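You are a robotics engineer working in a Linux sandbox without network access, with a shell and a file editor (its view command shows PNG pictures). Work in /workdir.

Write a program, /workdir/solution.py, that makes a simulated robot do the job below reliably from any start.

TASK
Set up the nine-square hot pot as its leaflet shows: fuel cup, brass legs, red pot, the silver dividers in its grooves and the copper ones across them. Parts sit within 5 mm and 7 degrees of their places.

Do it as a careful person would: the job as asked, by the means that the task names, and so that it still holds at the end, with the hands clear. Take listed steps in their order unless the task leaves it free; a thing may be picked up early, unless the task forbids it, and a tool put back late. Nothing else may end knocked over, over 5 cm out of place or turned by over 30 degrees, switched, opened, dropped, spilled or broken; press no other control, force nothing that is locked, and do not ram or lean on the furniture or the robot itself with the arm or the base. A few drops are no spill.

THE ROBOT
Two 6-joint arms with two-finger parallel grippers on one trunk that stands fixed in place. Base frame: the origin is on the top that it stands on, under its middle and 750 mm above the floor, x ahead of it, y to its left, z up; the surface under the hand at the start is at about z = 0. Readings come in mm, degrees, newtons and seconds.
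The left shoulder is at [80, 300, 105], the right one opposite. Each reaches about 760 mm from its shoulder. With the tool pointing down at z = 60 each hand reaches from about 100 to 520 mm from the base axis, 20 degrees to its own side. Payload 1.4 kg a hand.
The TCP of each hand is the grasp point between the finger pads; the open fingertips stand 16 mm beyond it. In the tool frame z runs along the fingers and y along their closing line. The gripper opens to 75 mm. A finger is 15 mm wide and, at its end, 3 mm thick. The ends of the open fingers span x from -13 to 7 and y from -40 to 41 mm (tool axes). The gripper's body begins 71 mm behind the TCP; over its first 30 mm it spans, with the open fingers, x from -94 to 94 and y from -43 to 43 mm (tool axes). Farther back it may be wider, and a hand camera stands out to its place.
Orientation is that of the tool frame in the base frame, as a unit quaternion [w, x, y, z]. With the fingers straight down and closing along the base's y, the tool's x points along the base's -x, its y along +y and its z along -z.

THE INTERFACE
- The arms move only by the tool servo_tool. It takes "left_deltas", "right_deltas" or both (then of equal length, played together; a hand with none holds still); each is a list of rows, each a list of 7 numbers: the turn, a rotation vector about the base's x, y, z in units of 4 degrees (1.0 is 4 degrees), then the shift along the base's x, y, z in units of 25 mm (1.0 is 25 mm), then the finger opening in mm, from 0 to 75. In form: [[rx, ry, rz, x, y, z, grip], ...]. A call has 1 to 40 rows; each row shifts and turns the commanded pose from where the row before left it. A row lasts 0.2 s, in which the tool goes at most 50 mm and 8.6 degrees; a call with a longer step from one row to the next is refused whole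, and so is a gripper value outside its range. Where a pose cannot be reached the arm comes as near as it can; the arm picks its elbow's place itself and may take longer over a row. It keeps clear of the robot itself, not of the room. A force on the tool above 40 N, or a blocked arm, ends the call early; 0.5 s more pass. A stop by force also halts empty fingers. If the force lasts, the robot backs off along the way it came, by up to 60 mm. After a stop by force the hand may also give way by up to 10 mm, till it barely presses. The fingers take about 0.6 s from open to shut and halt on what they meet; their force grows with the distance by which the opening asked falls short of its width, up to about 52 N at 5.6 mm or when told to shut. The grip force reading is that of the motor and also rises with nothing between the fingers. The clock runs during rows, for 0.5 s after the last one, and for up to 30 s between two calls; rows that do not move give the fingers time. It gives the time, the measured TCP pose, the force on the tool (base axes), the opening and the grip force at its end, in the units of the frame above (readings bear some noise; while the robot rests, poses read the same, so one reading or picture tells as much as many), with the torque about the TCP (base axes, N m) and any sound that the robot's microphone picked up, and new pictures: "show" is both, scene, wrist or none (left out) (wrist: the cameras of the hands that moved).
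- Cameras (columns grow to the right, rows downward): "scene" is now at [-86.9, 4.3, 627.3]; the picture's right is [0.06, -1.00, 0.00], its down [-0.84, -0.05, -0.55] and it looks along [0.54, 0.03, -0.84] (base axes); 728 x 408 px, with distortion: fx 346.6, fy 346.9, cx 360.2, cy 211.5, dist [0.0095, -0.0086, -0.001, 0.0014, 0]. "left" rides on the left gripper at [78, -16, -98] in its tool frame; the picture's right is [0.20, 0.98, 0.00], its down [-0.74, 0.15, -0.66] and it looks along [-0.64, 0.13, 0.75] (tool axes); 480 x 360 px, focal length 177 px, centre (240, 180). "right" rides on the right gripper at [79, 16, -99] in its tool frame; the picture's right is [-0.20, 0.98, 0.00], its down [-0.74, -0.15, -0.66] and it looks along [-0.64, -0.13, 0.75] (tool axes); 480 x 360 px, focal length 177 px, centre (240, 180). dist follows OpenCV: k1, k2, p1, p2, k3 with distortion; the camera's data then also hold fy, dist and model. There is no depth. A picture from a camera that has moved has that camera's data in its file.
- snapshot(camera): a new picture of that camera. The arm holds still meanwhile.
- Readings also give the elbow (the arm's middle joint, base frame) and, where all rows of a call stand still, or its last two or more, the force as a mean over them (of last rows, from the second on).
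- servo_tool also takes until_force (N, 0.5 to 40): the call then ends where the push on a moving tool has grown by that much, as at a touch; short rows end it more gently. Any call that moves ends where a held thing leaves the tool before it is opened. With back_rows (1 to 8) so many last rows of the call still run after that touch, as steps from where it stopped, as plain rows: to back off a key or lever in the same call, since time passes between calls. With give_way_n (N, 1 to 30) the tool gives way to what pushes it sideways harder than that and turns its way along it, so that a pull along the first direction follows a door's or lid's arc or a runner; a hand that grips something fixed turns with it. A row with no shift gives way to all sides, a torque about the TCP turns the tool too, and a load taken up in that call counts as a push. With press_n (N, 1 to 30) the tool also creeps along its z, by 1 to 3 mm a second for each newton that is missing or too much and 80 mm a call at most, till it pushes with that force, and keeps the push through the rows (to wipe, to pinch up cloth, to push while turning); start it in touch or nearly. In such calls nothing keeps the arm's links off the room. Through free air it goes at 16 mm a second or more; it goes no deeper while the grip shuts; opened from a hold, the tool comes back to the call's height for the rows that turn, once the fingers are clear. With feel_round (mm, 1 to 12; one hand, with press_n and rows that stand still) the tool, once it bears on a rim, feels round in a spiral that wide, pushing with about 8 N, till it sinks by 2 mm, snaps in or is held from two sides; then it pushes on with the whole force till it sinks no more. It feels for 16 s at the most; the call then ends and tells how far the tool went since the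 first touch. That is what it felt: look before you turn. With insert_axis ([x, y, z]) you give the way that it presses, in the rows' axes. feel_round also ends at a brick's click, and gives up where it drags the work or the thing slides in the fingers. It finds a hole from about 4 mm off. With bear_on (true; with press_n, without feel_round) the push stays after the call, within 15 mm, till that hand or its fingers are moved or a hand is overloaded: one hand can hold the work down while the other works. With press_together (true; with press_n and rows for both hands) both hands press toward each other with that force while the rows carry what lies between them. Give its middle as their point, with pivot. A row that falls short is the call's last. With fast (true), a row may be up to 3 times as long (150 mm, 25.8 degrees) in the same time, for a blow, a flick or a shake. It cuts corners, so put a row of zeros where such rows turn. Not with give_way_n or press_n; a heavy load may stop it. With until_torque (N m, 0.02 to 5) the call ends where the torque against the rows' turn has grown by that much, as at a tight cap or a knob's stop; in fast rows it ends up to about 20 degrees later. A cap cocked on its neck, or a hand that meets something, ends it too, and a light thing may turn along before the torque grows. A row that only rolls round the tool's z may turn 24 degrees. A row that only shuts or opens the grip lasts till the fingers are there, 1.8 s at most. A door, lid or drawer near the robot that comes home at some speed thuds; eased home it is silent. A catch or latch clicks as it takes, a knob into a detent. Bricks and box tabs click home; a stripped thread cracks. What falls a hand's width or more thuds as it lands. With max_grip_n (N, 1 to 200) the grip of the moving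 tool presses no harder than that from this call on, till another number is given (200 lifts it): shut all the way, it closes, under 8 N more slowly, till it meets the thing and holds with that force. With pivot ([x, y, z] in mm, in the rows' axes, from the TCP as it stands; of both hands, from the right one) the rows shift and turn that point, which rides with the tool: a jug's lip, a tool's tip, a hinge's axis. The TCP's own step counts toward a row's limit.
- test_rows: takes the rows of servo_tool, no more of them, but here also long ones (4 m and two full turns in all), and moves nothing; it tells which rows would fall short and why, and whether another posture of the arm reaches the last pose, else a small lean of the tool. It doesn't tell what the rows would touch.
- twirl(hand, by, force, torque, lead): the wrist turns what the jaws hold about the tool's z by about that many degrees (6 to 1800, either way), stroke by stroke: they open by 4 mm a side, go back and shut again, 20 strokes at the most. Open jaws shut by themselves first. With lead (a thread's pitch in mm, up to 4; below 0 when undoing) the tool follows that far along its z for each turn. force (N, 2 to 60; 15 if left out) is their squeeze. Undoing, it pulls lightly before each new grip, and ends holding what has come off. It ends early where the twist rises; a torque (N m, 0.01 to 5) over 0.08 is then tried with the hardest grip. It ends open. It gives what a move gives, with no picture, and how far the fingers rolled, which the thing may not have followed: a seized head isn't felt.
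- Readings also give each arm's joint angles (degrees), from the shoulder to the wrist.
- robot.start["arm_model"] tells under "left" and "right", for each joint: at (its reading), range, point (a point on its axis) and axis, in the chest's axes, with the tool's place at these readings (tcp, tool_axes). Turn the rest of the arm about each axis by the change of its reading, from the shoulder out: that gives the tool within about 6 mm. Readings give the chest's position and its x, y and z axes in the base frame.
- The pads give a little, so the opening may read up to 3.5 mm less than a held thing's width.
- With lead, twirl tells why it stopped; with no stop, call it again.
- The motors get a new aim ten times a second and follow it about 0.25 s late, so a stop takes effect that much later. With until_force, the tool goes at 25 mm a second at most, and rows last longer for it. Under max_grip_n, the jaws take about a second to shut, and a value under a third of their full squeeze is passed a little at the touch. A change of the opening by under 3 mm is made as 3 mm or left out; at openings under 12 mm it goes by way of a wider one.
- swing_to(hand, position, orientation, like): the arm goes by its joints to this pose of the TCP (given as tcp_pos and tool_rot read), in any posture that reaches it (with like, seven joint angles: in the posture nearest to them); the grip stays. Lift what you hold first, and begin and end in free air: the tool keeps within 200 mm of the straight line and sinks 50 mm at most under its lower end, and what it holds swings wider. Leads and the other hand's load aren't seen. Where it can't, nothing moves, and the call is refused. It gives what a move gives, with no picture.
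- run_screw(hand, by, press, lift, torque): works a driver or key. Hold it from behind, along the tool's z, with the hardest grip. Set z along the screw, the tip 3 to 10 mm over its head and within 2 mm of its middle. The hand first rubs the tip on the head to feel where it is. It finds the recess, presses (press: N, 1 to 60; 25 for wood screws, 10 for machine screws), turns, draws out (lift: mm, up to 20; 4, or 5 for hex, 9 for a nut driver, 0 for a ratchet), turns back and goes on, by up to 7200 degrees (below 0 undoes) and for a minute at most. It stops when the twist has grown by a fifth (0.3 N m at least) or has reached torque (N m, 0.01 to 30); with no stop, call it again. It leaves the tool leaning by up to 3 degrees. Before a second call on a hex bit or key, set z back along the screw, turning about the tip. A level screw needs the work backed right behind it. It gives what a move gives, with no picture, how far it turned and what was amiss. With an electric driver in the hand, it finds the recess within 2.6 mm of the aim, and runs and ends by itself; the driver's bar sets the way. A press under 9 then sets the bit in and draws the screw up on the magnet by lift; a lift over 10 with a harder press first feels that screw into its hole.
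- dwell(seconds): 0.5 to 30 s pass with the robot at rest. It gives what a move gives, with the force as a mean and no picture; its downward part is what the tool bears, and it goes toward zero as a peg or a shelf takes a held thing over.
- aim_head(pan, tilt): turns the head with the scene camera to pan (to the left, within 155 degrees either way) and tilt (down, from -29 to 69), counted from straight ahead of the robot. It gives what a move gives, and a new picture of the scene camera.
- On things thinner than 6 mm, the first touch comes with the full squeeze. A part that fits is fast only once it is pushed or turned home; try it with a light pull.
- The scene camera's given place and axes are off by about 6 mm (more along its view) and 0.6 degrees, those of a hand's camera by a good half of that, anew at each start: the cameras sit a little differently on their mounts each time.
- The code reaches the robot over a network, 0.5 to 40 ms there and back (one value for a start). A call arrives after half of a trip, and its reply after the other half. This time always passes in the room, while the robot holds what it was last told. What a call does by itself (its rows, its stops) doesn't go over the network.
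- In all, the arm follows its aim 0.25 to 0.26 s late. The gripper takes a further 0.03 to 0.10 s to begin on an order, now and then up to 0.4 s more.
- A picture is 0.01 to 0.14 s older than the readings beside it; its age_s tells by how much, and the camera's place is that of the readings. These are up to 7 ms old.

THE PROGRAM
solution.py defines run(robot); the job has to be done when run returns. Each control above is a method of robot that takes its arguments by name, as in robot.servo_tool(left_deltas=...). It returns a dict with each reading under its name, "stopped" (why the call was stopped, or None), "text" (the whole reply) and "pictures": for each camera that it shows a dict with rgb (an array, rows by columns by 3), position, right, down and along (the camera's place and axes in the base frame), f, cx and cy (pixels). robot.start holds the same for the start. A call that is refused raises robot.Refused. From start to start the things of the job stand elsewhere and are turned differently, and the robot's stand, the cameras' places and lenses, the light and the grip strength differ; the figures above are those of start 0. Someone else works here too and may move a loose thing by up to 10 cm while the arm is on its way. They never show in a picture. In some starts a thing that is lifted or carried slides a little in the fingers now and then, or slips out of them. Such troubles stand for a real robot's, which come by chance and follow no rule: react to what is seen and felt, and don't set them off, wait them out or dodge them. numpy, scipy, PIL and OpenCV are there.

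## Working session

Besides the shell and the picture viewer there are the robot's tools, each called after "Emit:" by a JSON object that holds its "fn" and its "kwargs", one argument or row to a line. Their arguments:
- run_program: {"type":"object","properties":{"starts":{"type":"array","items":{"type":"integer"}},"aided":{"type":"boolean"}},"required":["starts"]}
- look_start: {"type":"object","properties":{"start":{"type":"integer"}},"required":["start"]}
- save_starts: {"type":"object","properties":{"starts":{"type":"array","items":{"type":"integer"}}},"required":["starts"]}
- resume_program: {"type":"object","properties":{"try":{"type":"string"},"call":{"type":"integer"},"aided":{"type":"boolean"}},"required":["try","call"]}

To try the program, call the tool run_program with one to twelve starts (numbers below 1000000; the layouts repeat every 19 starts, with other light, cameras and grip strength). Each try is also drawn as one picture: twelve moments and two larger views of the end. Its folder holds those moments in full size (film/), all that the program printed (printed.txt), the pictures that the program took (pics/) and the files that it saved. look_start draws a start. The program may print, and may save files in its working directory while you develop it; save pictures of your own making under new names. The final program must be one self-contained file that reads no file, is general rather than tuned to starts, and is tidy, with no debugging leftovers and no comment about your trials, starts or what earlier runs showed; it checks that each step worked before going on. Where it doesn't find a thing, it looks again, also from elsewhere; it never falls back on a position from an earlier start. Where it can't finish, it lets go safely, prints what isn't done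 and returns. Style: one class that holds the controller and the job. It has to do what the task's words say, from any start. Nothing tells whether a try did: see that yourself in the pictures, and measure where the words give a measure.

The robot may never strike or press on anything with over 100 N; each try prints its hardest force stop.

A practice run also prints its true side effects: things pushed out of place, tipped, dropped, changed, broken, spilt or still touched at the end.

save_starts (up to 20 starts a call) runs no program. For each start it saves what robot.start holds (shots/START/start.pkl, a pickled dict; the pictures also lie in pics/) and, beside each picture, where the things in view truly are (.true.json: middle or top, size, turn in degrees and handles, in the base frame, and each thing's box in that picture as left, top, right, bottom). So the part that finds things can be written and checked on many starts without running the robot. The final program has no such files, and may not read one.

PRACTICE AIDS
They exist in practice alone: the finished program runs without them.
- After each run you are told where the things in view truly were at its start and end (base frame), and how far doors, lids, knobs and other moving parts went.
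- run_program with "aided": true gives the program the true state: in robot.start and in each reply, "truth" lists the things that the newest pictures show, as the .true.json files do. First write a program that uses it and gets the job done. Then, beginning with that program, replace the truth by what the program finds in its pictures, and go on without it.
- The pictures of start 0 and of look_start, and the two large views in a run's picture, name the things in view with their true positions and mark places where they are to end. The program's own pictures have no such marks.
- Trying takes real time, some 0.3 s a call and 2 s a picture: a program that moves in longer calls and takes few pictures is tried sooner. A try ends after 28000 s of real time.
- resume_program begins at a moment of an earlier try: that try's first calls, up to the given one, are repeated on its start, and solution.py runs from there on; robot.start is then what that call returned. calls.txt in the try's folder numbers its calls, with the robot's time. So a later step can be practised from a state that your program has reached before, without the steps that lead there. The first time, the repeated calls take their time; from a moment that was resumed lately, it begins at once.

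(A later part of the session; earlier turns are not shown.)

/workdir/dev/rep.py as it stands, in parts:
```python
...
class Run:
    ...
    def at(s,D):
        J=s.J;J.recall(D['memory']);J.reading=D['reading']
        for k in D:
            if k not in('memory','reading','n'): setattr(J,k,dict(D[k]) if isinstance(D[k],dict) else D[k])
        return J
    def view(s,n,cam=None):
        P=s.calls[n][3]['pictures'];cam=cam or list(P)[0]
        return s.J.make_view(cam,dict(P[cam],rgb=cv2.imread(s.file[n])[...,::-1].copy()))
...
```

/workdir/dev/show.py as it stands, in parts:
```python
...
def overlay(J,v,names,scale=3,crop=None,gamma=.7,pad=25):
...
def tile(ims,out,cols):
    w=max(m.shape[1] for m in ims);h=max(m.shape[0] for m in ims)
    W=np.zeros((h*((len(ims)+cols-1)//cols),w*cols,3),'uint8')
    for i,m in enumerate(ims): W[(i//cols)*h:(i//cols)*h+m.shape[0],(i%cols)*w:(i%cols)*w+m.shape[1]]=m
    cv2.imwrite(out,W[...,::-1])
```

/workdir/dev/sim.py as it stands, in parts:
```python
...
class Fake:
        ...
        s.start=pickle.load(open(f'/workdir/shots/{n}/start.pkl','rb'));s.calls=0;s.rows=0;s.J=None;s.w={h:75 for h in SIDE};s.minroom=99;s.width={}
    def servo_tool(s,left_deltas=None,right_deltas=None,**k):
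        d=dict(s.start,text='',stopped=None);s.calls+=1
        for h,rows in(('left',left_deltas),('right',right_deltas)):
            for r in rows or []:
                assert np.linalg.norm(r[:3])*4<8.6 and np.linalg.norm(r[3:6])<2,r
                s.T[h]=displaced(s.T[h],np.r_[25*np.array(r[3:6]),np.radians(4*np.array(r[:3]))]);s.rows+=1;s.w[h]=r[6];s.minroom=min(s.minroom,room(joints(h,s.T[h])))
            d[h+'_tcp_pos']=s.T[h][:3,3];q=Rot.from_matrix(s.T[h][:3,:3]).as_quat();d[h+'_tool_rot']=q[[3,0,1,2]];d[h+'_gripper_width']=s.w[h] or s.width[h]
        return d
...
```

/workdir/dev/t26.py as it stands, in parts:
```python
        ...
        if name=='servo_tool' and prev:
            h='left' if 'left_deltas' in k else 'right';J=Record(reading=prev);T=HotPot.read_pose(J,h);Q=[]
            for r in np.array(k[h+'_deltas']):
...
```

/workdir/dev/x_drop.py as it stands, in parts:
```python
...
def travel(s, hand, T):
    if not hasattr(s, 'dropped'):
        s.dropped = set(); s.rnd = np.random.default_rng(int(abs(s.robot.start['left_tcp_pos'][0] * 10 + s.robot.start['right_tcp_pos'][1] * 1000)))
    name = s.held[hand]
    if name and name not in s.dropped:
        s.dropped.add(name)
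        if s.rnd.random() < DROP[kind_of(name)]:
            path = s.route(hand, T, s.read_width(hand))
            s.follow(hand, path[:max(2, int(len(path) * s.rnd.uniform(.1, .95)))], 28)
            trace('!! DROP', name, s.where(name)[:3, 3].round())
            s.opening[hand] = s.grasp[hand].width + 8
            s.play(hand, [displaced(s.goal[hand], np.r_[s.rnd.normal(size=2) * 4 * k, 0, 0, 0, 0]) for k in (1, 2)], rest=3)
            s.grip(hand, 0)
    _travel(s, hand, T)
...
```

```bash
cd /workdir && sed -n 471,916p src/p3.py
```

```text
    def inspect(self):
        """Looks at what has been built, for parts that have left their seats and aren't locked in by others."""
        built = set(map(kind_of, self.seated))
        base = 'pot' if 'pot' in built else 'plate'
        free = {'cup', 'leg'} if base == 'plate' else {'pot', 'copper' if 'copper' in built else 'silver'}
        top = self.where(base)[:3, 3] + [0, 0, 60]
        view = self.gaze('left' if top[1] > 0 else 'right', top, 20)
        if self.locate(view, base):
            for name in list(self.seated):
                if kind_of(name) in free and not self.sits(view, name):
                    self.lose(name)

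    def review(self):
        """With the arms out of the way, checks where the things are, and finds those that have moved."""
        self.park(*SIDE)
        view = self.snapshot('scene')
        moved = [name for name in LOOKS if self.frames[name].parent is None and name not in self.lost
                 and not self.locate(view, name)]
        for name in KINDS.keys() & moved:
            self.lose(name)
        if moved or self.lost:
            for name in list(self.lost):
                if not self.stands_free(view, name):
                    self.hunt(name)
                del self.lost[name]
            self.find([name for name in moved if name not in KINDS])
            self.fence(self.bounds)
            self.weigh_turns()
            self.park(*SIDE)
            view = self.snapshot('scene')
        self.backdrop = Record(image=view.image, places={name: self.where(name) for name in self.things()})

    # ---- finding a part that has fallen

    def stands_free(self, view, name):
        """Whether a lost cup or pot is found upright on the bare table."""
        heights, before = self.relief(), self.memory()
        if name in LOOKS and self.search(view, name):
            if not sample(heights, cells(apply(self.where(name), KINDS[name].wrapping[0]))).any():
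                return True
        self.recall(before)
        return False

    def clue(self, view, name):
        """What a picture tells of a lost part: how its edges and its pixels speak for or against it."""
        kind, camera = kind_of(name), self.where(f'{view.camera} camera')
        back, lines = invert(camera), edge_maps(view, thin=True)
        telling = np.zeros_like(lines[0])
        if kind in TINTS:
            telling += np.maximum(0.4 * metal_map(view.rgb, kind), -0.1) - 0.6 * view.colours['blue']

        def blank(image, points):
            if apply(back, points)[:, 2].min() > 20:
                cv2.fillConvexPoly(image, cv2.convexHull(project(view, apply(back, points)).round().astype('i4')), 0)

        known, free, still = np.zeros_like(lines), np.ones_like(telling), 0
        for other in self.things():
            T = self.where(other)
            if kind_of(other) == kind:
                blank(telling, apply(T, SHAPES[kind].edges[:, 0]))
            ends = project(view, apply(back @ T, self.visible(view, other, self.things())[0]))
            for (a, b), direction in zip(ends.round().astype(int).tolist(), directions(ends)):
                for near in (direction - 1, direction, direction - 7):
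                    cv2.line(known[near], a, b, 1, 2)
        for hand in SIDE:
            if hand == view.camera:
                for finger in gripper_shape(hand, self.read_width(hand)).solids[1:]:
                    blank(free, apply(self.where(hand), finger))
            else:
                for ball in self.balls_now(hand):
                    blank(free, ball[:3] + circle(1.2 * ball[3] + 8, 0, 12) @ back[:3, :3])
        if view.camera == 'scene' and self.backdrop:
            change = np.linalg.norm(cv2.GaussianBlur(view.image - self.backdrop.image, (0, 0), 0.8), axis=2)
            change = np.clip(change / (2.5 * view.floor) - 1, -1, 1)
            blank(change, apply(self.backdrop.places[name], SHAPES[kind].edges[:, 0]))
            telling += change
            still = np.clip(-cv2.dilate(change, np.ones((5, 5))), 0, 1)
        lines *= (1 - 0.7 * known) * (1 - still)
        usual, edges = blurred(lines, 10), {}
        for blur in (1, 2, 4):
            unusual = np.minimum(2.5 * blur * (blurred(lines, blur) - usual), 0.8)
            edges[blur] = (unusual - 0.15 / blur - 0.3 * still) * free
        return Record(view=view, camera=camera, edges=edges, telling=telling * free,
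                      skyline=skyline(self.relief(), camera[:3, 3]))

    def relief(self, skip=None):
        """A map of the height of the known things over the table."""
        heights = np.zeros((700, 400), 'f4')
        solids = [apply(self.where(name), points) for name in self.things() if name not in (skip, *self.held.values())
                  for points in SHAPES[kind_of(name)].solids]
        for points in sorted(solids, key=lambda points: points[:, 2].max()):
            outline = cv2.convexHull(cells(points).round().astype('i4'))
            cv2.fillConvexPoly(heights, outline, max(0, points[:, 2].max()))
        return heights

    def resting_poses(self, name, heights, count=60000):
        """Random poses in which a lost part lies on the table or on the things near where it was."""
        spec, random = KINDS[kind_of(name)], self.random
        centre = spec.shape.centre
        poses = np.array([pose(roll=roll) for roll in (0, 90, 90, 180, 270, 270)])[random.integers(6, size=count)]
        poses = jostled(poses, centre, 0, random.uniform(-np.pi, np.pi, (count, 1)) * [0, 0, 1])
        shifts = random.normal(size=(count, 3)) * random.choice([50, 130], (count, 1))
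        tilts = random.normal(size=(count, 3)) * random.choice([0, 0, 0.15, 0.3, 0.6], (count, 1)) * [1, 1, 0]
        poses = jostled(poses, centre, apply(self.lost[name], centre) - centre + shifts, tilts)
        points = apply_each(poses, spec.wrapping[0])
        depths = np.sort(sample(heights, cells(points)) - points[..., 2])
        rise = depths[np.arange(count), random.choice([-1, -15], count)]
        poses[:, 2, 3] += np.maximum(rise, -points[..., 2].min(1))
        return poses

    def snug_poses(self, name):
        """The poses in which a lost part would be where it was, in a seat, or in a slot of the rack."""
        spec = KINDS[kind_of(name)]
        poses = [self.lost[name]] + ([self.backdrop.places[name]] if self.backdrop else [])
        poses += [self.where(spec.base) @ seat @ pose(yaw=turn) for seat in spec.seats for turn in spec.turns]
        return np.array(poses + [self.where('rack') @ pose(x, y, 8) for x in range(-60, 61, 10)
                                 for y in sorted({y for _, y in RACKED.values()})])

    def best_guess(self, name, clues, refuted):
        """The pose at which a lost part rests on something and best explains the pictures."""
        spec, heights, random = KINDS[kind_of(name)], self.relief(), self.random
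        model, low, high = spec.shape, cv2.erode(heights, np.ones((5, 5))), cv2.dilate(heights, np.ones((7, 7)))
        twins = [apply(self.where(other), model.centre) for other in self.things()
                 if kind_of(other) == kind_of(name)]

        def merit(poses, blur):
            points = apply_each(poses, thinned(model.edges, 50)[:, 0])
            centres = apply_each(poses, model.centre[None])[:, 0]
            sunk = (sample(low, cells(points)) - points[..., 2]).max(1)
            afloat = np.maximum(points[..., 2] - sample(high, cells(points)) - 1.5, 0)
            inward = np.maximum((centres[:, None] - points) @ circle(1, 0, 8).T - 2, 0)
            unsteady = (inward + 2 * afloat[..., None]).min(1).max(1)
            far = np.linalg.norm((centres - self.lost[name][:3, 3])[:, :2], axis=1)
            score = resemblance(clues, kind_of(name), poses, blur) - 0.004 * np.maximum(far - 70, 0)
            score -= 0.1 * (cdist(centres, np.reshape(refuted, (-1, 3))) < 40).sum(1)
            score -= (cdist(centres, twins) < 8).any(1)
            return score - 0.02 * (np.clip(sunk - 1, 0, 20) + np.minimum(unsteady, 30)) / blur ** 0.5

        def merits(poses, blur):
            return np.concatenate([merit(chunk, blur) for chunk in np.array_split(poses, len(poses) // 500 + 1)])

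        poses, snug = self.resting_poses(name, low), self.snug_poses(name)
        for keep, blur, step in ((600, 4, 9), (400, 4, 6), (300, 2, 5), (200, 2, 4), (120, 2, 3), (80, 2, 2),
                                 (60, 1, 2), (40, 1, 1.5), (25, 1, 1), (15, 1, 0.7), (8, 1, 0.5)):
            poses = np.r_[poses, snug]
            poses = poses[np.argsort(-merits(poses, blur))[:keep]]
            for _ in range(3):
                tries = np.repeat(poses, 24, 0)
                for axis in range(3):
                    tries[axis + 1::24] = jostled(poses, model.centre, 0, np.pi * poses[:, :3, axis])
                steps = step * random.normal(size=(2, len(tries), 3)) * (random.random((2, len(tries), 3)) < 0.55)
                steps[:, ::24] = 0
                tries = jostled(tries, model.centre, steps[0], steps[1] * 1.5 / model.radius)
                poses = tries[merits(tries, blur).reshape(-1, 24).argmax(1) + 24 * np.arange(len(poses))]
        return poses[merits(poses, 1).argmax()]

    def hunt(self, name):
        """Looks for a lost part from more and more sides, until two pictures agree on where it is."""
        centre, refuted, sightings = SHAPES[kind_of(name)].centre, [], []
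        self.park(*SIDE)
        clues = [self.clue(self.snapshot('scene'), name)]
        T = self.best_guess(name, clues, refuted)
        for *aim, turn in ((0, 0, -15, 0), (75, 25, 10, 0), (-75, -25, 10, 0), (0, 0, 28, 1), (40, -25, -5, 0),
                           (-40, 25, -5, 0), (60, 15, 15, 1), (-60, -15, 15, 1)):
            point = np.clip(apply(T, centre), (150, -560, 30), (540, 560, 200))
            hand = 'left' if (point[1] > 0) != (turn and abs(point[1]) < 120) else 'right'
            view = self.gaze(OTHER[hand] if self.held[hand] else hand, point, *aim)
            for other in LOOKS:
                self.see(view, other, reach=5)
            before = self.memory()
            for other in self.things():
                if self.frames[other].parent == 'rack':
                    self.see(view, other, other, JOLTED, reach=5)
            clues.append(self.clue(view, name))
            self.recall(before)
            T = self.best_guess(name, clues, refuted)
            self.attach(name, None, T, np.zeros(6))
            if self.see(view, name, name, UNSETTLED / 2, pose(*centre), reach=2):
                sightings.append(apply(self.where(name), centre))
                if len(clues) > 3 and (cdist(sightings[-1:], sightings) < 8).sum() > 1:
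                    break
            else:
                refuted.append(apply(T, centre))
            self.attach(name, None, NOWHERE, STANDING)
        else:
            self.attach(name, None, self.lost[name], STANDING)
            if not self.seat_under(name):
                self.attach(name, None, NOWHERE, STANDING)
                raise RuntimeError(f'the {name} is nowhere to be seen')
            print(f'The {name} was felt to go in, but does not show in the pictures.')
        found = self.seat_under(name)
        if found and found[0] in self.open_seats(kind_of(name)):
            self.note_seated(name, *found)
        else:
            self.loose.add(name)

    # ---- the steps of the job

    def see_held(self, view, hand):
        """Measures how the part lies in the hand: as before, slid down, or shifted in any way.

        All pictures show it alike and share their errors, so they are not added up.
        """
        name, grasp, before = self.held[hand], self.grasp[hand], self.memory()
        if not self.in_sight(view, name):
            return
        up, options = self.where(hand)[2, :3] * [1, 0, 1], []
        guesses = [(grasp.pose, 1, 0), (grasp.pose, 4, 4)]
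        guesses += [(grasp.first @ pose(*drop * up), 1, 1.8) for drop in range(0, 25, 6)]
        for G, scale, cost in guesses:
            self.attach(name, hand, invert(G), np.zeros(6))
            self.loosen(name, grasp.slide * [scale, 1, scale, 1, scale, 1], G)
            match = self.fit(view, name, 8 * scale + 4)
            if self.convincing(view, match):
                options.append(Record(cost=cost - match.evidence, memory=self.memory(),
                                      grasp=self.present_grasp(hand) if cost else grasp))
            self.recall(before)
        if not options:
            raise RuntimeError(f'the {name} is not seen in the hand')
        best = min(options, key=lambda option: option.cost)
        self.recall(best.memory)
        self.grasp[hand] = best.grasp

    def take(self, plan):
        """Takes a part, from where it stands or lies or from the other hand."""
        hand, name, grasp, spec = plan.hand, plan.name, plan.grasp, KINDS[kind_of(plan.name)]
        giver, racked = self.holder(), self.frames[name].parent == 'rack'
        self.park(hand if giver else OTHER[hand])
        if giver:
            self.travel(giver, plan.meeting.place @ invert(self.local(name)))
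            self.see_held(self.snapshot(giver), giver)
        self.opening[hand] = grasp.opening
        self.travel(hand, backed(self.where(name) @ grasp.pose, STAND_OFF))
        for distance in (40, 0):
            view = self.snapshot(hand)
            if racked and not self.locate(view, 'rack'):
                raise RuntimeError('the rack is not where it was')
            if not self.locate(view, name):
                if not giver:
                    self.lose(name)
                raise RuntimeError(f'the {name} is not where it was')
            self.move(hand, backed(self.where(name) @ grasp.pose, distance))
            self.trim(hand, 0.8)
        if grasp.press:
            self.move(hand, backed(self.where(name) @ grasp.pose, -grasp.press), 3)
        self.grip(hand, 0, max_grip_n=spec.squeeze)
        if abs(self.read_width(hand) - grasp.width) > 2 + grasp.width / 20:
            self.grip(hand, grasp.opening)
            self.move(hand, backed(self.where(hand), STAND_OFF))
            if not giver:
                self.lose(name)
            raise RuntimeError(f'the {name} is not between the fingers')
        self.loose.discard(name)
        G = backed(grasp.pose, 1 - grasp.press if grasp.press else 0)
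        self.held[hand], self.grasp[hand], self.fumbles = name, changed(grasp, pose=G, first=G), 0
        self.attach(name, hand, invert(G), np.zeros(6))
        self.loosen(name, grasp.slide, G)
        self.loosen(f'{hand} sag', LOAD_SAG * spec.heavy)
        if giver:
            self.release(giver)
            self.park(giver)
        else:
            self.move(hand, raised(self.where(hand), spec.sunk + 20), 8)
            self.trim(hand, 3)
        if racked:
            self.loosen('rack', spread(1, 1, 0, 0, 0, 0.4))
        self.see_held(self.snapshot(hand), hand)

    def shove(self, name):
        """Drags a fallen part that can't be grasped as it lies, and lets it be looked for anew."""
        self.fumbles = 0
        plan = self.plan = self.plan_shove(name)
        if not plan:
            raise RuntimeError(f'no hand can reach the {name}')
        hand, spot = plan.hand, invert(self.where(name)) @ plan.tool
        self.park(OTHER[hand])
        self.opening[hand] = 0
        self.travel(hand, raised(plan.tool, STAND_OFF))
        self.locate(self.snapshot(hand), name)
        T = self.where(name) @ spot
        self.move(hand, raised(T, 12))
        self.trim(hand, 0.8)
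        self.lose(name)
        self.move(hand, raised(T, -6), 3)
        self.move(hand, pose(*plan.way) @ raised(T, -6), 3)
        self.move(hand, pose(*plan.way) @ raised(T, STAND_OFF))
        self.plan = None

    def release(self, hand):
        self.held[hand] = None
        self.grip(hand, self.grasp[hand].opening)
        self.move(hand, backed(self.where(hand), STAND_OFF))

    def tool_for(self, plan, height):
        """The tool's pose at which the held part stands at a height over its seat."""
        return raised(self.where(plan.spec.base) @ plan.place, height) @ invert(self.local(plan.name))

    def line_up(self, plan):
        hand, spec = plan.hand, plan.spec
        for count in range(4):
            view = self.snapshot(hand)
            self.see_held(view, hand)
            if not self.locate(view, spec.base):
                raise RuntimeError(f'the {spec.base} is not where it was')
            off, askew = size(difference(self.where(hand), self.tool_for(plan, spec.hover)) * [1, 1, .3, 1, 1, 1])
            if count and off < 1.2 and askew < 0.8:
                return
            self.move(hand, self.tool_for(plan, spec.hover))
            self.trim(hand)

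    def lower(self, plan):
        """Lowers the held part into its seat, a little at a time; tells at what height it was stopped."""
        hand, spec = plan.hand, plan.spec
        self.move(hand, self.tool_for(plan, spec.entry + 4), 6)
        self.trim(hand)
        free = self.read_push(hand)
        for height in np.linspace(spec.entry - 4, -4, math.ceil(spec.entry / 8) + 1):
            self.move(hand, self.tool_for(plan, height), 3)
            left = self.where(hand)[2, 3] - self.tool_for(plan, 0)[2, 3]
            if left - height > 2.5 and self.read_push(hand) - free > 6:
                return max(left, 0)
        return 0

    def place(self, plan):
        hand, name, spec = plan.hand, plan.name, plan.spec
        self.travel(hand, self.tool_for(plan, spec.hover + 12))
        exact = plan.place
        for count, (x, y) in enumerate(((0, 0), (0, 0), (2.5, 1), (-2.5, -1), (-1, 2), (1, -2))):
            plan.place = exact @ pose(x, y)
            self.line_up(plan)
            left = self.lower(plan)
            if left < min(5 + 1.5 * count, 0.6 * spec.entry):
                break
            self.move(hand, self.tool_for(plan, spec.hover), 8)
        else:
            raise RuntimeError(f'the {name} does not go in')
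        if spec.heavy:
            self.unload(hand)
        else:
            self.move(hand, self.tool_for(plan, left / 2), 3)
        self.note_seated(name, plan.seat, exact)
        self.release(hand)
        view = self.snapshot(hand)
        self.locate(view, spec.base)
        if self.sits(view, name):
            self.see(view, name)
        else:
            self.inspect()

    def note_seated(self, name, seat, place):
        spec = KINDS[kind_of(name)]
        self.seated[name] = seat
        self.attach(name, spec.base, place, spec.play)

    def fill(self, kind):
        """Brings one part of a kind to the hardest open seat, which the others would only make harder."""
        ways = max((self.ways_to_fill(kind, seat) for seat in self.open_seats(kind)),
                   key=lambda ways: (ways.least < np.inf, ways.leeway, ways.least))
        while ways.seat in self.open_seats(kind):
            hand = self.holder()
            seating = hand and self.plan_as_held(hand, kind, ways)
            self.plan = seating or self.plan_taking(kind, ways)
            (self.place if seating else self.take)(self.plan)
            self.plan = None

    def recover(self):
        """After trouble: waits till all is at rest, notes what has been lost, and gets the hands clear."""
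        self.reading = self.robot.dwell(seconds=3)
        for hand in filter(self.emptied, SIDE):
            self.lose(self.held[hand])
            self.held[hand] = self.plan = None
            self.attach(f'{hand} sag', f'{hand} joints', pose(), np.zeros(6))
            self.goal[hand] = self.command[hand]
        if self.plan and self.plan.tool is not None:
            self.failures.append((self.plan.hand, self.plan.tool))
        for name in [] if self.lost else list(self.loose):
            self.lose(name)
        self.plan = None
        for hand in SIDE:
            q, width = self.read_joints(hand), self.read_width(hand)
            if self.clearance(hand, [q], width, self.balls_now(OTHER[hand]), self.load_of(hand))[0] < 8:
                T = self.where(hand)
                self.move(hand, raised(T, 40) if self.held[hand] else backed(T, 40), 8)
        self.fumbles += 1
        if self.holder() and self.fumbles >= MOST_FUMBLES:
            self.set_down(self.holder())

    def set_down(self, hand):
        """Lets go of the held part on a free spot of the table, where it may topple."""
        name = self.held[hand]
        points = apply(self.where(name), SHAPES[kind_of(name)].edges[:, 0])
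        lowered = pose(*-points.mean(0)[:2], -points[:, 2].min()) @ self.where(hand)
        spots = [Record(tool=pose(*spot) @ lowered) for spot in lattice(range(160, 521, 30), range(-420, 421, 30))]
        for spot in spots:
            spot.cost = self.strain(hand, spot.tool, 30)
        spot = cheapest(spots, lambda spot: tightness(self.clearance(
            hand, [self.motors(hand, raised(spot.tool, 9))], 30, load=self.load_of(hand))[0], 5, 9))
        if spot:
            self.travel(hand, raised(spot.tool, 30))
            self.move(hand, spot.tool, 4)
            self.lose(name)
            self.release(hand)

    def advance(self):
        """Does the next step of the job; tells if there is none left."""
        if not self.surveyed:
            self.survey()
        self.review()
        kinds = [kind for kind in KINDS if self.open_seats(kind)]
        if self.holder():
            self.fill(kind_of(self.held[self.holder()]))
        elif self.loose and self.fumbles >= MOST_FUMBLES:
            self.shove(max(self.loose, key=lambda name: self.where(name)[2, 3]))
        elif kinds:
            self.fill(kinds[0])
        else:
            self.inspect()
            self.park(*SIDE)
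        return not kinds and not self.lost

    def attempt(self, step):
        """Runs a step; gives its result, or None if it ran into trouble."""
        try:
            return step() or False
        except (RuntimeError, np.linalg.LinAlgError, self.robot.Refused) as trouble:
            print(f'Trouble: {trouble}.')
            return None

    def run(self):
        troubles = 0
        while troubles < MOST_TROUBLES:
            done = self.attempt(self.advance)
            if done:
                print('The hot pot is set up.')
                return
            if done is None:
                troubles += 1
                self.attempt(self.recover)
        if self.holder():
            self.attempt(lambda: self.set_down(self.holder()))
        self.attempt(lambda: self.park(*SIDE))
        print('Not in place:', ', '.join(name for name in ('cup', 'pot', *RACKED) if name not in self.seated))


def run(robot):
    HotPot(robot).run()
```

```bash
cd /workdir && sed -n 349,378p src/p1.py; cat dev/mkres.py; cat dev/rep.py; cat dev/devlog.py
```

```text
    return pose(x, y, z, yaw=yaw, pitch=-tilt) @ pose(-4) @ DOWN


def grasp(T, width, opening, slide, cost=0.0, tilt=None, press=0):
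    """A way to hold a part: the tool's pose on it, and how the part may slide (in tool axes).

    Only a grasp with a tilt can seat the part. With press, the fingers go on to what it lies on.
    """
    return Record(pose=T, width=width, opening=opening, slide=spread(*slide), cost=cost, press=press,
                  seating=np.inf if tilt is None else ((tilt - 18) / 12) ** 2)


def face_grasps(thickness, opening, seating, others):
    """Grasps on the faces of a flat part, at spots (x, z, cost) that can seat it and at others."""
    def at(x, z, cost, yaw, tilt, seats):
        return grasp(from_above(x, 0, z, yaw, tilt), thickness, opening, (2, .15, 2, .3, 2.5, .3), cost,
                     tilt if seats and tilt >= -15 else None)

    return ([at(*spot, yaw, tilt, True) for spot in seating for yaw in (0, 180) for tilt in range(-40, 61, 5)]
            + [at(*spot, yaw, tilt, False) for spot in others for yaw in (0, 180) for tilt in range(0, 360, 15)])


def edge_grasps(thickness, width, yaw, spots):
    """Grasps across the width of a flat part that lies on its side."""
    depths = [(20 - thickness / 2, 5, 4), (12 - thickness / 2, 0, 3)]
    return [grasp(pose(x, 0, z, roll=side) @ from_above(0, 0, height, yaw + flip, tilt), width, width + 18,
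                  (3, .6, 2, 2, 4, 1.5), cost + extra + (tilt / 15) ** 2, press=press)
            for x, z, cost in spots for side in (90, -90) for flip in (0, 180)
            for height, press, extra in depths for tilt in (-25, -12, 0, 12, 25, 38)]

# builds a dev solution that resumes with the logged state: mkres.py RUN n [python statements on J]
import sys,base64,zlib; sys.path.insert(0,'/workdir/dev')
from rep import *
R=Run(sys.argv[1]);n=int(sys.argv[2])
E=[e for e in R.log if e['kind'] in('hardest_seat','plan_taking','take','review','recover') and e['before']['n']==n];print([e['kind'] for e in E])
D=E[-1]['before'];D={k:v for k,v in D.items() if k not in('reading','n')}
open('/workdir/dev/x_res.py','w').write(f'''
import base64, zlib
_run = Dev.run
def _resume(J):
    D = pickle.loads(zlib.decompress(base64.b64decode({base64.b64encode(zlib.compress(pickle.dumps(D)))!r})))
    J.recall(D.pop('memory')); J.__dict__.update(D); J.surveyed = True
    {sys.argv[3] if sys.argv[3:] else ""}
    _run(J)
Dev.run = _resume
''')
os.system('cd /workdir; python dev/mk.py dev dev/x_res.py')
# offline access to a run's log
import sys,pickle,os,json
os.environ['OMP_NUM_THREADS']='1';os.environ['OPENBLAS_NUM_THREADS']='1'
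exec(compile(''.join(open(f'/workdir/src/p{i}.py').read() for i in (1,2,3)),'sol','exec'))
exec(open('/workdir/dev/show.py').read())
np.set_printoptions(precision=1,suppress=True,linewidth=170)
class Run:
    def __init__(s,d):
        s.d=d if '/' in d else '/workdir/runs/'+d;L=pickle.load(open(s.d+'/log.pkl','rb'));s.log,s.end=L['log'],L['end'];s.calls={c[0]:c for c in L['calls']}
        import glob;F=sorted(glob.glob(s.d+'/pics/*.png'),key=lambda f:int(f.split('/')[-1].split('_')[0]));N=[n for n,c in s.calls.items() if c[3]['pictures']];s.file=dict(zip(N[::-1],F[::-1]))
        s.J=HotPot(Record(start=s.log[0]['before']['reading'],Refused=KeyError));s.fits=[e for e in s.log if e['kind']=='fit']
    def at(s,D):
        J=s.J;J.recall(D['memory']);J.reading=D['reading']
        for k in D:
            if k not in('memory','reading','n'): setattr(J,k,dict(D[k]) if isinstance(D[k],dict) else D[k])
        return J
    def view(s,n,cam=None):
        P=s.calls[n][3]['pictures'];cam=cam or list(P)[0]
        return s.J.make_view(cam,dict(P[cam],rgb=cv2.imread(s.file[n])[...,::-1].copy()))
    def last(s,n): return [e for e in s.fits if e['pic']==n]
    def show(s,ns,out='/workdir/dev/a.png',scale=2,cols=2,crop=None,names=None):
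        ims=[]
        for n in ns:
            E=s.last(n);J=s.at(E[-1]['after']);v=s.view(n)
            ims.append(overlay(J,v,names or list({e['name'] for e in E}),scale,crop))
        tile(ims,out,cols)
if __name__=='__main__':
    Run(sys.argv[1]).show([int(a) for a in sys.argv[2:]])


# ---- development logging
import pickle, traceback, time, builtins
TRACE = []


def EXTRA(J):
    pass



def trace(*a):
    TRACE.append(' '.join(map(str, a)))
    if '!!' in TRACE[-1] or 'STOPPED' in TRACE[-1] or 'Traceback' in TRACE[-1]:
        builtins.print(TRACE[-1])


class Proxy:
    def __init__(s, robot):
        s.r, s.n, s.start, s.Refused, s.calls, s.last = robot, 0, robot.start, robot.Refused, [], None

    def __getattr__(s, name):
        def call(**k):
            s.n += 1
            d = getattr(s.r, name)(**k)
            e = {a: b for a, b in d.items() if a != 'pictures'}
            e['pictures'] = {c: {a: b for a, b in p.items() if a != 'rgb'} for c, p in (d.get('pictures') or {}).items()}
            s.calls.append((s.n, name, k, e))
            s.last = e
            if d.get('stopped'):
                trace(f'   #{s.n} STOPPED {d["stopped"]}')
            return d
        return call


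class Dev(HotPot):
    def __init__(s, robot):
        s.log = []
        super().__init__(robot)

    def snapshot(s, camera):
        v = super().snapshot(camera)
        s.log.append(dict(kind='snap', pic=v.n, camera=camera, before=s.dump(), truth=v.truth))
        return v

    def dump(s):
        return dict(memory=tuple(s.memory()), reading={a: b for a, b in s.reading.items() if a != 'pictures'}, held=dict(s.held),
                    opening=dict(s.opening), seated=dict(s.seated), lost=dict(s.lost), loose=set(s.loose), failures=list(s.failures), grasp=dict(s.grasp), command=dict(s.command), turn_costs=dict(s.turn_costs), shares={k: list(v) for k, v in s.shares.items()}, goal=dict(s.goal), bounds=s.bounds, n=s.robot.n)

    def make_view(s, camera, picture):
        v = super().make_view(camera, picture)
        v.n = s.robot.n
        v.truth = (s.robot.last or {}).get('truth')
        return v

    def fit(s, view, name, *a, **k):
        before = s.dump()
        A = s.where(name)
        r = super().fit(view, name, *a, **k)
        s.log.append(dict(kind='fit', pic=view.n, camera=view.camera, name=name, a=a, k=k, before=before, after=s.dump(), r=vars(r), truth=view.truth))
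        d = difference(A, s.where(name))
        trace(f'     #{view.n} {view.camera[0]} {name:9s} ' + ' '.join(f'{a} {b:.2f}' for a, b in vars(r).items() if np.ndim(b) == 0)
              + f' moved {np.round(d[:3], 1)} {np.round(np.degrees(d[3:]), 1)}')
        return r


def traced(name):
    def method(s, *a, **k):
        def short(x):
            if isinstance(x, Record):
                return f'<{getattr(x, "name", "")} {getattr(x, "hand", "")}>'
            if isinstance(x, np.ndarray):
                return str(np.round(x[:3, 3])) if x.shape == (4, 4) else ''
            return str(x)[:40]
        trace(f'#{s.robot.n} t={s.reading["t"]:.0f} {name}', *map(short, a))
        s.log.append(dict(kind=name, before=s.dump(), a=[x for x in a if not hasattr(x, 'rgb') and not callable(x)]))
        try:
            return getattr(HotPot, name)(s, *a, **k)
        except RuntimeError as e:
            trace(f'#{s.robot.n} ! {name}: {e}')
            raise
    return method


for _name in TRACED:
    if hasattr(HotPot, _name):
        setattr(Dev, _name, traced(_name))


def run(robot):
    np.set_printoptions(precision=1, suppress=True, linewidth=170)
    P = Proxy(robot)
    J = Dev(P)
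    try:
        J.run()
        EXTRA(J)
    except Exception:
        trace(traceback.format_exc())
    finally:
        for e in J.log:
            if 'a' in e and e['kind'] != 'fit':
                e['a'] = [{k: v for k, v in vars(x).items() if k != 'spec'} if isinstance(x, Record) else x for x in e['a']]
        pickle.dump(dict(log=J.log, calls=P.calls, end=J.dump()), open('log.pkl', 'wb'))
        open('trace.txt', 'w').write('\n'.join(TRACE))
        print('cpu', time.process_time(), 'calls', P.n, 't', J.reading['t'])


def report(s, name):
    T = s.where(name)
    c = apply(T, SHAPES[kind_of(name)].centre)
    key = dict(cup='cup', leg='leg', pot='hot pot', silver='silver', copper='copper')[kind_of(name)]
    seen = [t for call in s.robot.calls[-6:] for t in call[3].get('truth') or [] if key in t['name']]
    t = min(seen, key=lambda t: np.linalg.norm(t['centre'] - c)) if seen else {}
    return f"{name} at {c.round()} tilt {math.degrees(math.acos(np.clip(T[2, 2], -1, 1))):.0f} true {t.get('centre')} tilt {t.get('tilt')} {'seated' if name in s.seated else ''}"


_hunt = Dev.hunt
def hunt(s, name):
    t = time.process_time()
    _hunt(s, name)
    trace('!! found', report(s, name), f'cpu {time.process_time() - t:.0f}')
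Dev.hunt = hunt
_guess = Dev.best_guess
def best_guess(s, name, clues, refuted):
    before = s.dump()
    T = _guess(s, name, clues, refuted)
    s.log.append(dict(kind='guess', name=name, before=before, T=T, refuted=list(refuted), clues=[(c.view.n, c.camera) for c in clues], backdrop=s.backdrop and (s.backdrop_n, s.backdrop.places)))
    trace('     guess', apply(T, SHAPES[kind_of(name)].centre).round(), T[2, :3].round(2).tolist())
    return T
Dev.best_guess = best_guess
_review = Dev.review
def review(s):
    _review(s)
    s.backdrop_n = max(c[0] for c in s.robot.calls if 'scene' in c[3]['pictures'])
Dev.review = review
```

```bash
cd /workdir && grep -n "" runs/023_start50/trace.txt | sed -n '/#289/,/#350/p' | cut -c1-170 | head -120; ls runs/023_start50 runs/023_start50/film; cat dev/t41.py dev/t43.py
```

```text
351:     #289 s plate     share 0.95 surprise 0.97 evidence 15.35 moved [ 0. -0.  0.] [ 0.  0. -0.]
352:     #289 s rack      share 0.80 surprise 0.15 evidence 112.54 moved [-0.1 -0.1  0. ] [-0.  0.  0.]
353:#289 t=535 take <silver 2 right>
354:     #291 r rack      share 0.92 surprise 1.61 evidence 132.48 moved [-0.3 -0.1  0. ] [ 0.   0.  -0.1]
355:     #291 r silver 2  share 1.00 surprise 0.21 evidence 8.83 moved [-0.   0.2  0. ] [-0.   0.2 -0. ]
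356:     #295 r rack      share 0.92 surprise 0.97 evidence 136.04 moved [ 0.  -0.1  0. ] [0. 0. 0.]
357:     #295 r silver 2  share 0.95 surprise 0.20 evidence 10.14 moved [-0. -0.  0.] [-0.   0.1 -0. ]
358:#300 t=555 take <silver 2 left>
359:     #304 l silver 2  share 0.58 surprise 4.21 evidence 0.19 moved [-1.7 -0.4 -3.4] [-1.5  0.4  0.3]
360:     #304 l silver 2  share 0.76 surprise 3.28 evidence 6.26 moved [-3.9  4.1 -4.3] [-1.8 -0.6  2.3]
361:     #308 l silver 2  share 0.44 surprise 1.16 evidence -1.08 moved [-0.1  1.5  0.5] [ 0.  -0.1 -0. ]
362:     #308 l silver 2  share 0.80 surprise 2.88 evidence 3.98 moved [-2.1 21.8 -3.4] [-0.2  0.1  1.6]
363:#312 ! take: the silver 2 is not between the fingers
364:#312 t=579 recover
365:#313 t=582 review
366:     #316 s plate     share 0.94 surprise 0.89 evidence 15.17 moved [ 0. -0.  0.] [ 0.  0. -0.]
367:     #316 s rack      share 0.62 surprise 0.54 evidence 40.36 moved [-0.1  0.3 -0. ] [ 0.   0.  -0.2]
368:#316 t=597 take <silver 2 left>
369:     #320 l silver 2  share 0.64 surprise 1.32 evidence 3.86 moved [1.  1.  0.2] [0.1 0.  0.1]
370:     #324 l silver 2  share 0.50 surprise 1.74 evidence 1.05 moved [-0.5  0.7 -0.1] [0.  0.1 0. ]
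371:     #324 l silver 2  share 0.69 surprise 1.23 evidence 4.15 moved [ 1.7 -9.7 -0.1] [-0.4 -0.   0.5]
372:#330 ! take: the silver 2 is not between the fingers
373:#330 t=626 recover
374:#331 t=630 review
375:     #334 s plate     share 0.92 surprise 0.81 evidence 15.32 moved [ 0. -0.  0.] [ 0.  0. -0.]
376:     #334 s rack      share 0.62 surprise 0.39 evidence 40.95 moved [-0.1  0.1 -0. ] [ 0.   0.  -0.1]
377:#334 t=644 take <silver 2 left>
378:     #338 l silver 2  share 0.58 surprise 0.84 evidence 3.27 moved [-0.1 -0.7 -0.2] [-0.1 -0.   0.1]
379:     #338 l silver 2  share 0.46 surprise 3.09 evidence 0.05 moved [ -7.1 -23.2  -0.1] [-1.1  0.3  2. ]
380:#338 ! take: the silver 2 is not where it was
381:#338 t=660 recover
382:#339 t=664 set_down right
383:#341 t=674 lose silver 2
384:#341 t=674 release right
385:#343 t=678 review
386:     #346 s plate     share 0.89 surprise 0.81 evidence 14.21 moved [ 0. -0.  0.] [-0.  0. -0.]
387:     #346 s rack      share 0.62 surprise 0.40 evidence 40.39 moved [-0.1  0.1 -0. ] [ 0.  0. -0.]
388:#346 t=691 hunt silver 2
389:     guess [167. -13.  27.] [-0.1, 0.59, -0.8]
390:     #349 r plate     share 0.90 surprise 0.79 evidence 21.49 moved [-0.  0. -0.] [ 0.  0. -0.]
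391:     #349 r pot       share 0.79 surprise 1.05 evidence 35.56 moved [0.  0.2 0.1] [-0.  0.  0.]
392:     #349 r cup       share 0.00 surprise 0.00 evidence 0.00 moved [0. 0. 0.] [0. 0. 0.]
393:     #349 r rack      share 0.53 surprise 1.80 evidence 19.08 moved [ 0.3 -0.   0. ] [ 0. -0. -0.]
394:     #349 r copper 1  share 0.50 surprise 0.44 evidence 1.65 moved [ 0.1 -0.2 -0. ] [ 0.1 -0.8 -0. ]
395:     #349 r copper 2  share 0.82 surprise 3.97 evidence 6.29 moved [-0.9  7.9  0. ] [-0.8  6.2 -0.1]
396:     guess [177. -14.   3.] [-0.02, -1.0, 0.06]
397:     #349 r silver 2  share 0.93 surprise 0.92 evidence 26.92 moved [-0.   0.3  0.3] [ 0.5 -1.1  0.6]
398:     #351 r plate     share 0.85 surprise 0.60 evidence 7.34 moved [ 0.  0. -0.] [ 0. -0.  0.]
399:     #351 r pot       share 0.66 surprise 3.46 evidence 30.66 moved [ 0.5  0.3 -0. ] [ 0.1 -0.   0. ]
400:     #351 r cup       share 0.00 surprise 0.00 evidence 0.00 moved [0. 0. 0.] [0. 0. 0.]
401:     #351 r rack      share 0.00 surprise 0.00 evidence 0.00 moved [0. 0. 0.] [0. 0. 0.]
402:     #351 r copper 1  share 0.00 surprise 0.00 evidence 0.00 moved [0. 0. 0.] [0. 0. 0.]
403:     #351 r copper 2  share 0.00 surprise 0.00 evidence 0.00 moved [0. 0. 0.] [0. 0. 0.]
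404:     guess [178. -13.   1.] [-0.01, -1.0, -0.01]
405:     #351 r silver 2  share 0.99 surprise 0.93 evidence 24.74 moved [-0.3 -0.3  0.3] [ 0.9 -0.9 -0.3]
406:     #353 r plate     share 0.72 surprise 0.69 evidence 25.00 moved [ 0. -0.  0.] [ 0. -0.  0.]
407:     #353 r pot       share 0.74 surprise 1.15 evidence 6.12 moved [ 0.   0.  -0.1] [ 0. -0.  0.]
408:     #353 r cup       share 0.00 surprise 0.00 evidence 0.00 moved [0. 0. 0.] [0. 0. 0.]
409:     #353 r rack      share 0.49 surprise 0.50 evidence 24.81 moved [-0.   0.1  0. ] [ 0.  0. -0.]
410:     #353 r copper 1  share 0.51 surprise 3.65 evidence -2.61 moved [-0.6  2.1 -0. ] [ 1.  -7.6 -0.4]
411:     #353 r copper 2  share 0.82 surprise 4.17 evidence 12.06 moved [-1.1  8.7  0. ] [-0.1  1.3 -0.8]
412:     guess [178. -13.   1.] [-0.01, -1.0, -0.02]
413:     #353 r silver 2  share 0.96 surprise 0.78 evidence 31.78 moved [ 0.4  0.1 -0.2] [0.9 0.6 0.1]
414:!! found silver 2 at [178. -13.   2.] tilt 90 true None tilt None  cpu 86
415:#353 t=760 find []
416:#355 t=795 shove silver 2
417:     #358 r silver 2  share 0.97 surprise 1.82 evidence 35.18 moved [ 0.1 -0.1  0. ] [0.2 0.3 0.2]
418:#360 t=817 lose silver 2
419:#363 t=828 review
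420:     #365 s plate     share 0.88 surprise 0.72 evidence 13.53 moved [ 0. -0.  0.] [-0.  0. -0.]
421:     #365 s rack      share 0.61 surprise 0.24 evidence 40.64 moved [-0.  0. -0.] [ 0.  0. -0.]
422:#365 t=836 hunt silver 2
423:     guess [153. -13.   2.] [-0.0, 1.0, 0.05]
424:     #368 r plate     share 0.76 surprise 0.76 evidence 23.54 moved [ 0.  0. -0.] [ 0. -0.  0.]
425:     #368 r pot       share 0.77 surprise 0.77 evidence 31.68 moved [-0.  -0.1 -0. ] [-0.  0. -0.]
426:     #368 r cup       share 0.00 surprise 0.00 evidence 0.00 moved [0. 0. 0.] [0. 0. 0.]
427:     #368 r rack      share 0.44 surprise 1.31 evidence 0.72 moved [0.2 0.  0. ] [ 0. -0. -0.]
428:     #368 r copper 1  share 0.52 surprise 1.04 evidence 0.81 moved [-0.1 -0.4 -0. ] [ 0.3 -2.4  0.1]
429:     #368 r copper 2  share 0.82 surprise 4.23 evidence 3.72 moved [-1.   8.4  0. ] [-0.9  6.6 -0.2]
430:     guess [152. -14.   3.] [-0.0, -1.0, -0.03]
431:     #368 r silver 2  share 0.97 surprise 0.96 evidence 31.29 moved [ 0.2  0.1 -1.3] [ 0.6  0.4 -0.1]
432:     #370 r plate     share 0.83 surprise 0.61 evidence 6.41 moved [-0.  0.  0.] [-0.  0. -0.]
433:     #370 r pot       share 0.70 surprise 1.88 evidence 28.46 moved [ 0.2  0.1 -0. ] [ 0. -0.  0.]
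434:     #370 r cup       share 0.00 surprise 0.00 evidence 0.00 moved [0. 0. 0.] [0. 0. 0.]
435:     #370 r rack      share 0.00 surprise 0.00 evidence 0.00 moved [0. 0. 0.] [0. 0. 0.]
436:     #370 r copper 1  share 0.00 surprise 0.00 evidence 0.00 moved [0. 0. 0.] [0. 0. 0.]
437:     #370 r copper 2  share 0.00 surprise 0.00 evidence 0.00 moved [0. 0. 0.] [0. 0. 0.]
438:     guess [152. -14.   2.] [-0.01, -1.0, -0.03]
439:     #370 r silver 2  share 1.00 surprise 1.02 evidence 26.86 moved [ 0.4 -0.5  0.1] [ 1.  -0.1 -1. ]
440:     #372 r plate     share 0.69 surprise 1.14 evidence 21.62 moved [ 0. -0.  0.] [0. 0. 0.]
441:     #372 r pot       share 0.73 surprise 1.10 evidence 7.98 moved [-0.   0.1 -0.1] [ 0. -0. -0.]
442:     #372 r cup       share 0.00 surprise 0.00 evidence 0.00 moved [0. 0. 0.] [0. 0. 0.]
443:     #372 r rack      share 0.53 surprise 0.63 evidence 30.51 moved [-0.1 -0.  -0. ] [ 0.  0. -0.]
444:     #372 r copper 1  share 0.56 surprise 4.16 evidence -2.93 moved [-0.1 -3.  -0. ] [ 1.2 -9.4 -0. ]
445:     #372 r copper 2  share 0.72 surprise 4.00 evidence 10.10 moved [-1.1  8.6  0. ] [-0.2  2.3 -0.6]
446:     guess [152. -14.   2.] [-0.01, -1.0, -0.03]
447:     #372 r silver 2  share 0.96 surprise 0.97 evidence 31.42 moved [-0.  -0.1 -1.1] [ 0.8  1.  -0.2]
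448:!! found silver 2 at [152. -14.   2.] tilt 91 true None tilt None  cpu 86
449:#372 t=904 find []
450:#374 t=939 take <silver 2 right>
451:     #376 r silver 2  share 0.99 surprise 0.61 evidence 26.21 moved [-0.1 -0.1  0.1] [-0.3  0.2 -0.2]
452:     #379 r silver 2  share 0.98 surprise 0.85 evidence 26.94 moved [-0.  -0.   0.1] [-0.1 -0.  -0. ]
453:     #386 r silver 2  share 0.96 surprise 1.43 evidence 19.21 moved [ 0.8 -1.4 -3.4] [-0.6 -0.2 -0.8]
454:     #386 r silver 2  share 0.59 surprise 3.26 evidence 1.46 moved [-4.   2.5 35.4] [35.9 -1.8  3.2]
455:     #386 r silver 2  share 0.96 surprise 1.43 evidence 19.20 moved [ 0.8 -1.4 -3.4] [-0.6 -0.2 -0.8]
456:     #386 r silver 2  share 0.96 surprise 1.39 evidence 19.10 moved [ 1.  -0.8  2.4] [-0.4 -0.3 -0.8]
457:     #386 r silver 2  share 0.95 surprise 3.88 evidence 16.51 moved [ 1.1 -0.2  8.1] [-0.3 -0.4 -0.7]
458:     #386 r silver 2  share 0.60 surprise 2.67 evidence -0.54 moved [0.2 2.8 6.8] [ 6.7  2.  -1.6]
459:     #386 r silver 2  share 0.37 surprise 3.10 evidence -6.74 moved [-1.8  6.7  8.9] [ 7.1  2.4 -0.2]
460:#386 t=958 take <silver 2 left>
461:     #388 r silver 2  share 0.96 surprise 1.38 evidence 26.20 moved [-2.1  1.3 -2.9] [-0.3  0.8 -0. ]
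462:     #388 r silver 2  share 0.97 surprise 0.66 evidence 26.64 moved [-2.   1.4 -2.9] [-0.4  0.8 -0.1]
463:     #388 r silver 2  share 0.96 surprise 1.38 evidence 26.21 moved [-2.1  1.3 -2.9] [-0.3  0.8 -0. ]
464:     #388 r silver 2  share 0.97 surprise 0.69 evidence 26.57 moved [-0.4 -1.  -0.7] [-0.4  0.8 -0.1]
465:     #388 r silver 2  share 0.97 surprise 1.92 evidence 25.35 moved [ 1.4 -3.2  1.4] [-0.4  0.7 -0.1]
466:     #388 r silver 2  share 0.97 surprise 3.40 evidence 23.65 moved [ 3.1 -5.5  3.5] [-0.4  0.7 -0.2]
467:     #388 r silver 2  share 0.97 surprise 4.92 evidence 21.36 moved [ 4.8 -7.8  5.6] [-0.5  0.6 -0.2]
468:     #390 l silver 2  share 0.91 surprise 1.39 evidence 16.64 moved [ 0.4 -0.6  0.2] [ 0.2 -0.  -0. ]
469:     #393 l silver 2  share 0.76 surprise 2.60 evidence 12.21 moved [ 0.5  0.  -0.2] [-0.1 -0.  -0. ]
470:#397 t=980 release right
runs/023_start50:
calls.txt
film
film.png
log.pkl
pics
printed.txt
solution.py
trace.txt

runs/023_start50/film:
00_0s.png
01_285s.png
02_1079s.png
03_1582s.png
04_2141s.png
05_2740s.png
06_3167s.png
07_3708s.png
08_3842s.png
09_4322s.png
10_4689s.png
11_5005s.png
import sys; sys.path.insert(0,'/workdir/dev')
from rep import *
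R=Run(sys.argv[1]);ims=[]
for n in eval(sys.argv[2]):
    E=R.last(n) or [e for e in R.log if e['kind']=='snap' and e['pic']==n]
    # state after the picture has been used: the next log entry's 'before'
    i=max(k for k,e in enumerate(R.log) if e is E[-1]);nxt=next(e for e in R.log[i+1:] if 'before' in e)
    J=R.at(dict(nxt['before'],reading=E[-1]['before']['reading']));v=R.view(n)
    im=overlay(J,v,sys.argv[3].split(','),int(sys.argv[4]) if len(sys.argv)>4 else 1);cv2.putText(im,str(n),(3,14),0,.5,(255,255,0));ims.append(im)
tile(ims,'/workdir/dev/a.png',3 if len(sys.argv)<5 else 2)
import sys; sys.path.insert(0,'/workdir/dev')
from rep import *
R=Run('023_start50');name='silver 2';ims=[]
e0=[e for e in R.last(304) if e['name']==name][0];J=R.at(e0['before']);G=J.grasp['right'].pose
snap={e['pic']:e for e in R.log if e['kind']=='snap'}
res=[]
for pitch in range(-40,41,5):
  for dx,dz in ((0,0),(0,8),(8,0),(-8,0),(0,16)):
    J=R.at(e0['before']);J.attach(name,'right',pose(dx,0,dz,pitch=pitch)@invert(G),np.zeros(6));J.loosen(name,spread(4,.15,4,.3,4,.3),G)
    ev=[]
    for n in (302,304,308):
        J.reading=snap[n]['before']['reading'];J.forget_play('left',50,10);m=HotPot.fit(J,R.view(n),name,6);ev.append((round(float(m.share),2),round(float(m.evidence),1)))
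    d=difference(pose(),J.local(name)@G);res.append((sum(e[1] for e in ev),pitch,dx,dz,ev,d[:3].round(1),np.degrees(d[3:]).round(1),J.memory()))
res.sort(key=lambda r:-r[0])
for r in res[:6]: print(r[:-1])
J.recall(res[0][-1])
for n in (300,302,308):
    J.reading=snap[n]['before']['reading'];ims.append(overlay(J,R.view(n),[name],3,(170,30,320,190)))
for n in (300,302,308): ims.append(overlay(J,R.view(n),[],3,(170,30,320,190)))
tile(ims,'/workdir/dev/a.png',3)
```

```bash
cd /workdir && cat > dev/t47.py <<'E'
import sys; sys.path.insert(0,'/workdir/dev')
from rep import *
R=Run('023_start50');ims=[]
snap={e['pic']:e for e in R.log if e['kind']=='snap'}
for n in (295,300,302,304):
    J=R.at(snap[n]['before']);v=R.view(n)
    im=overlay(J,v,['rack','silver 2','copper 1'],2);cv2.putText(im,str(n),(3,14),0,.5,(255,255,0));ims.append(im)
tile(ims,'/workdir/dev/a.png',2)
for n in range(296,304):
    c=R.calls[n];print(n,c[1],len(c[2].get('right_deltas',c[2].get('left_deltas',[]))),c[3].get('right_tcp_pos'),c[3].get('right_ft_force'),c[3].get('right_gripper_width'))
E
python dev/t47.py
```

```text
296 servo_tool 6 [299.6, -322.2, 44.1] [1.0, 0.0, 0.6] 15.6
297 servo_tool 3 [299.9, -319.5, 42.6] [0.2, -0.4, 0.6] 15.6
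298 servo_tool 5 [299.7, -319.7, 42.7] [-0.6, 0.1, 0.2] 2.3
299 servo_tool 9 [301.9, -319.7, 74.3] [-0.5, -0.6, -0.7] 2.3
300 snapshot 0 None None None
301 servo_tool 21 [398.5, -135.9, 239.1] [0.8, 0.1, 0.5] 2.0
302 snapshot 0 None None None
303 servo_tool 35 [398.4, -135.9, 239.0] [0.6, 0.5, -0.2] 2.0
```

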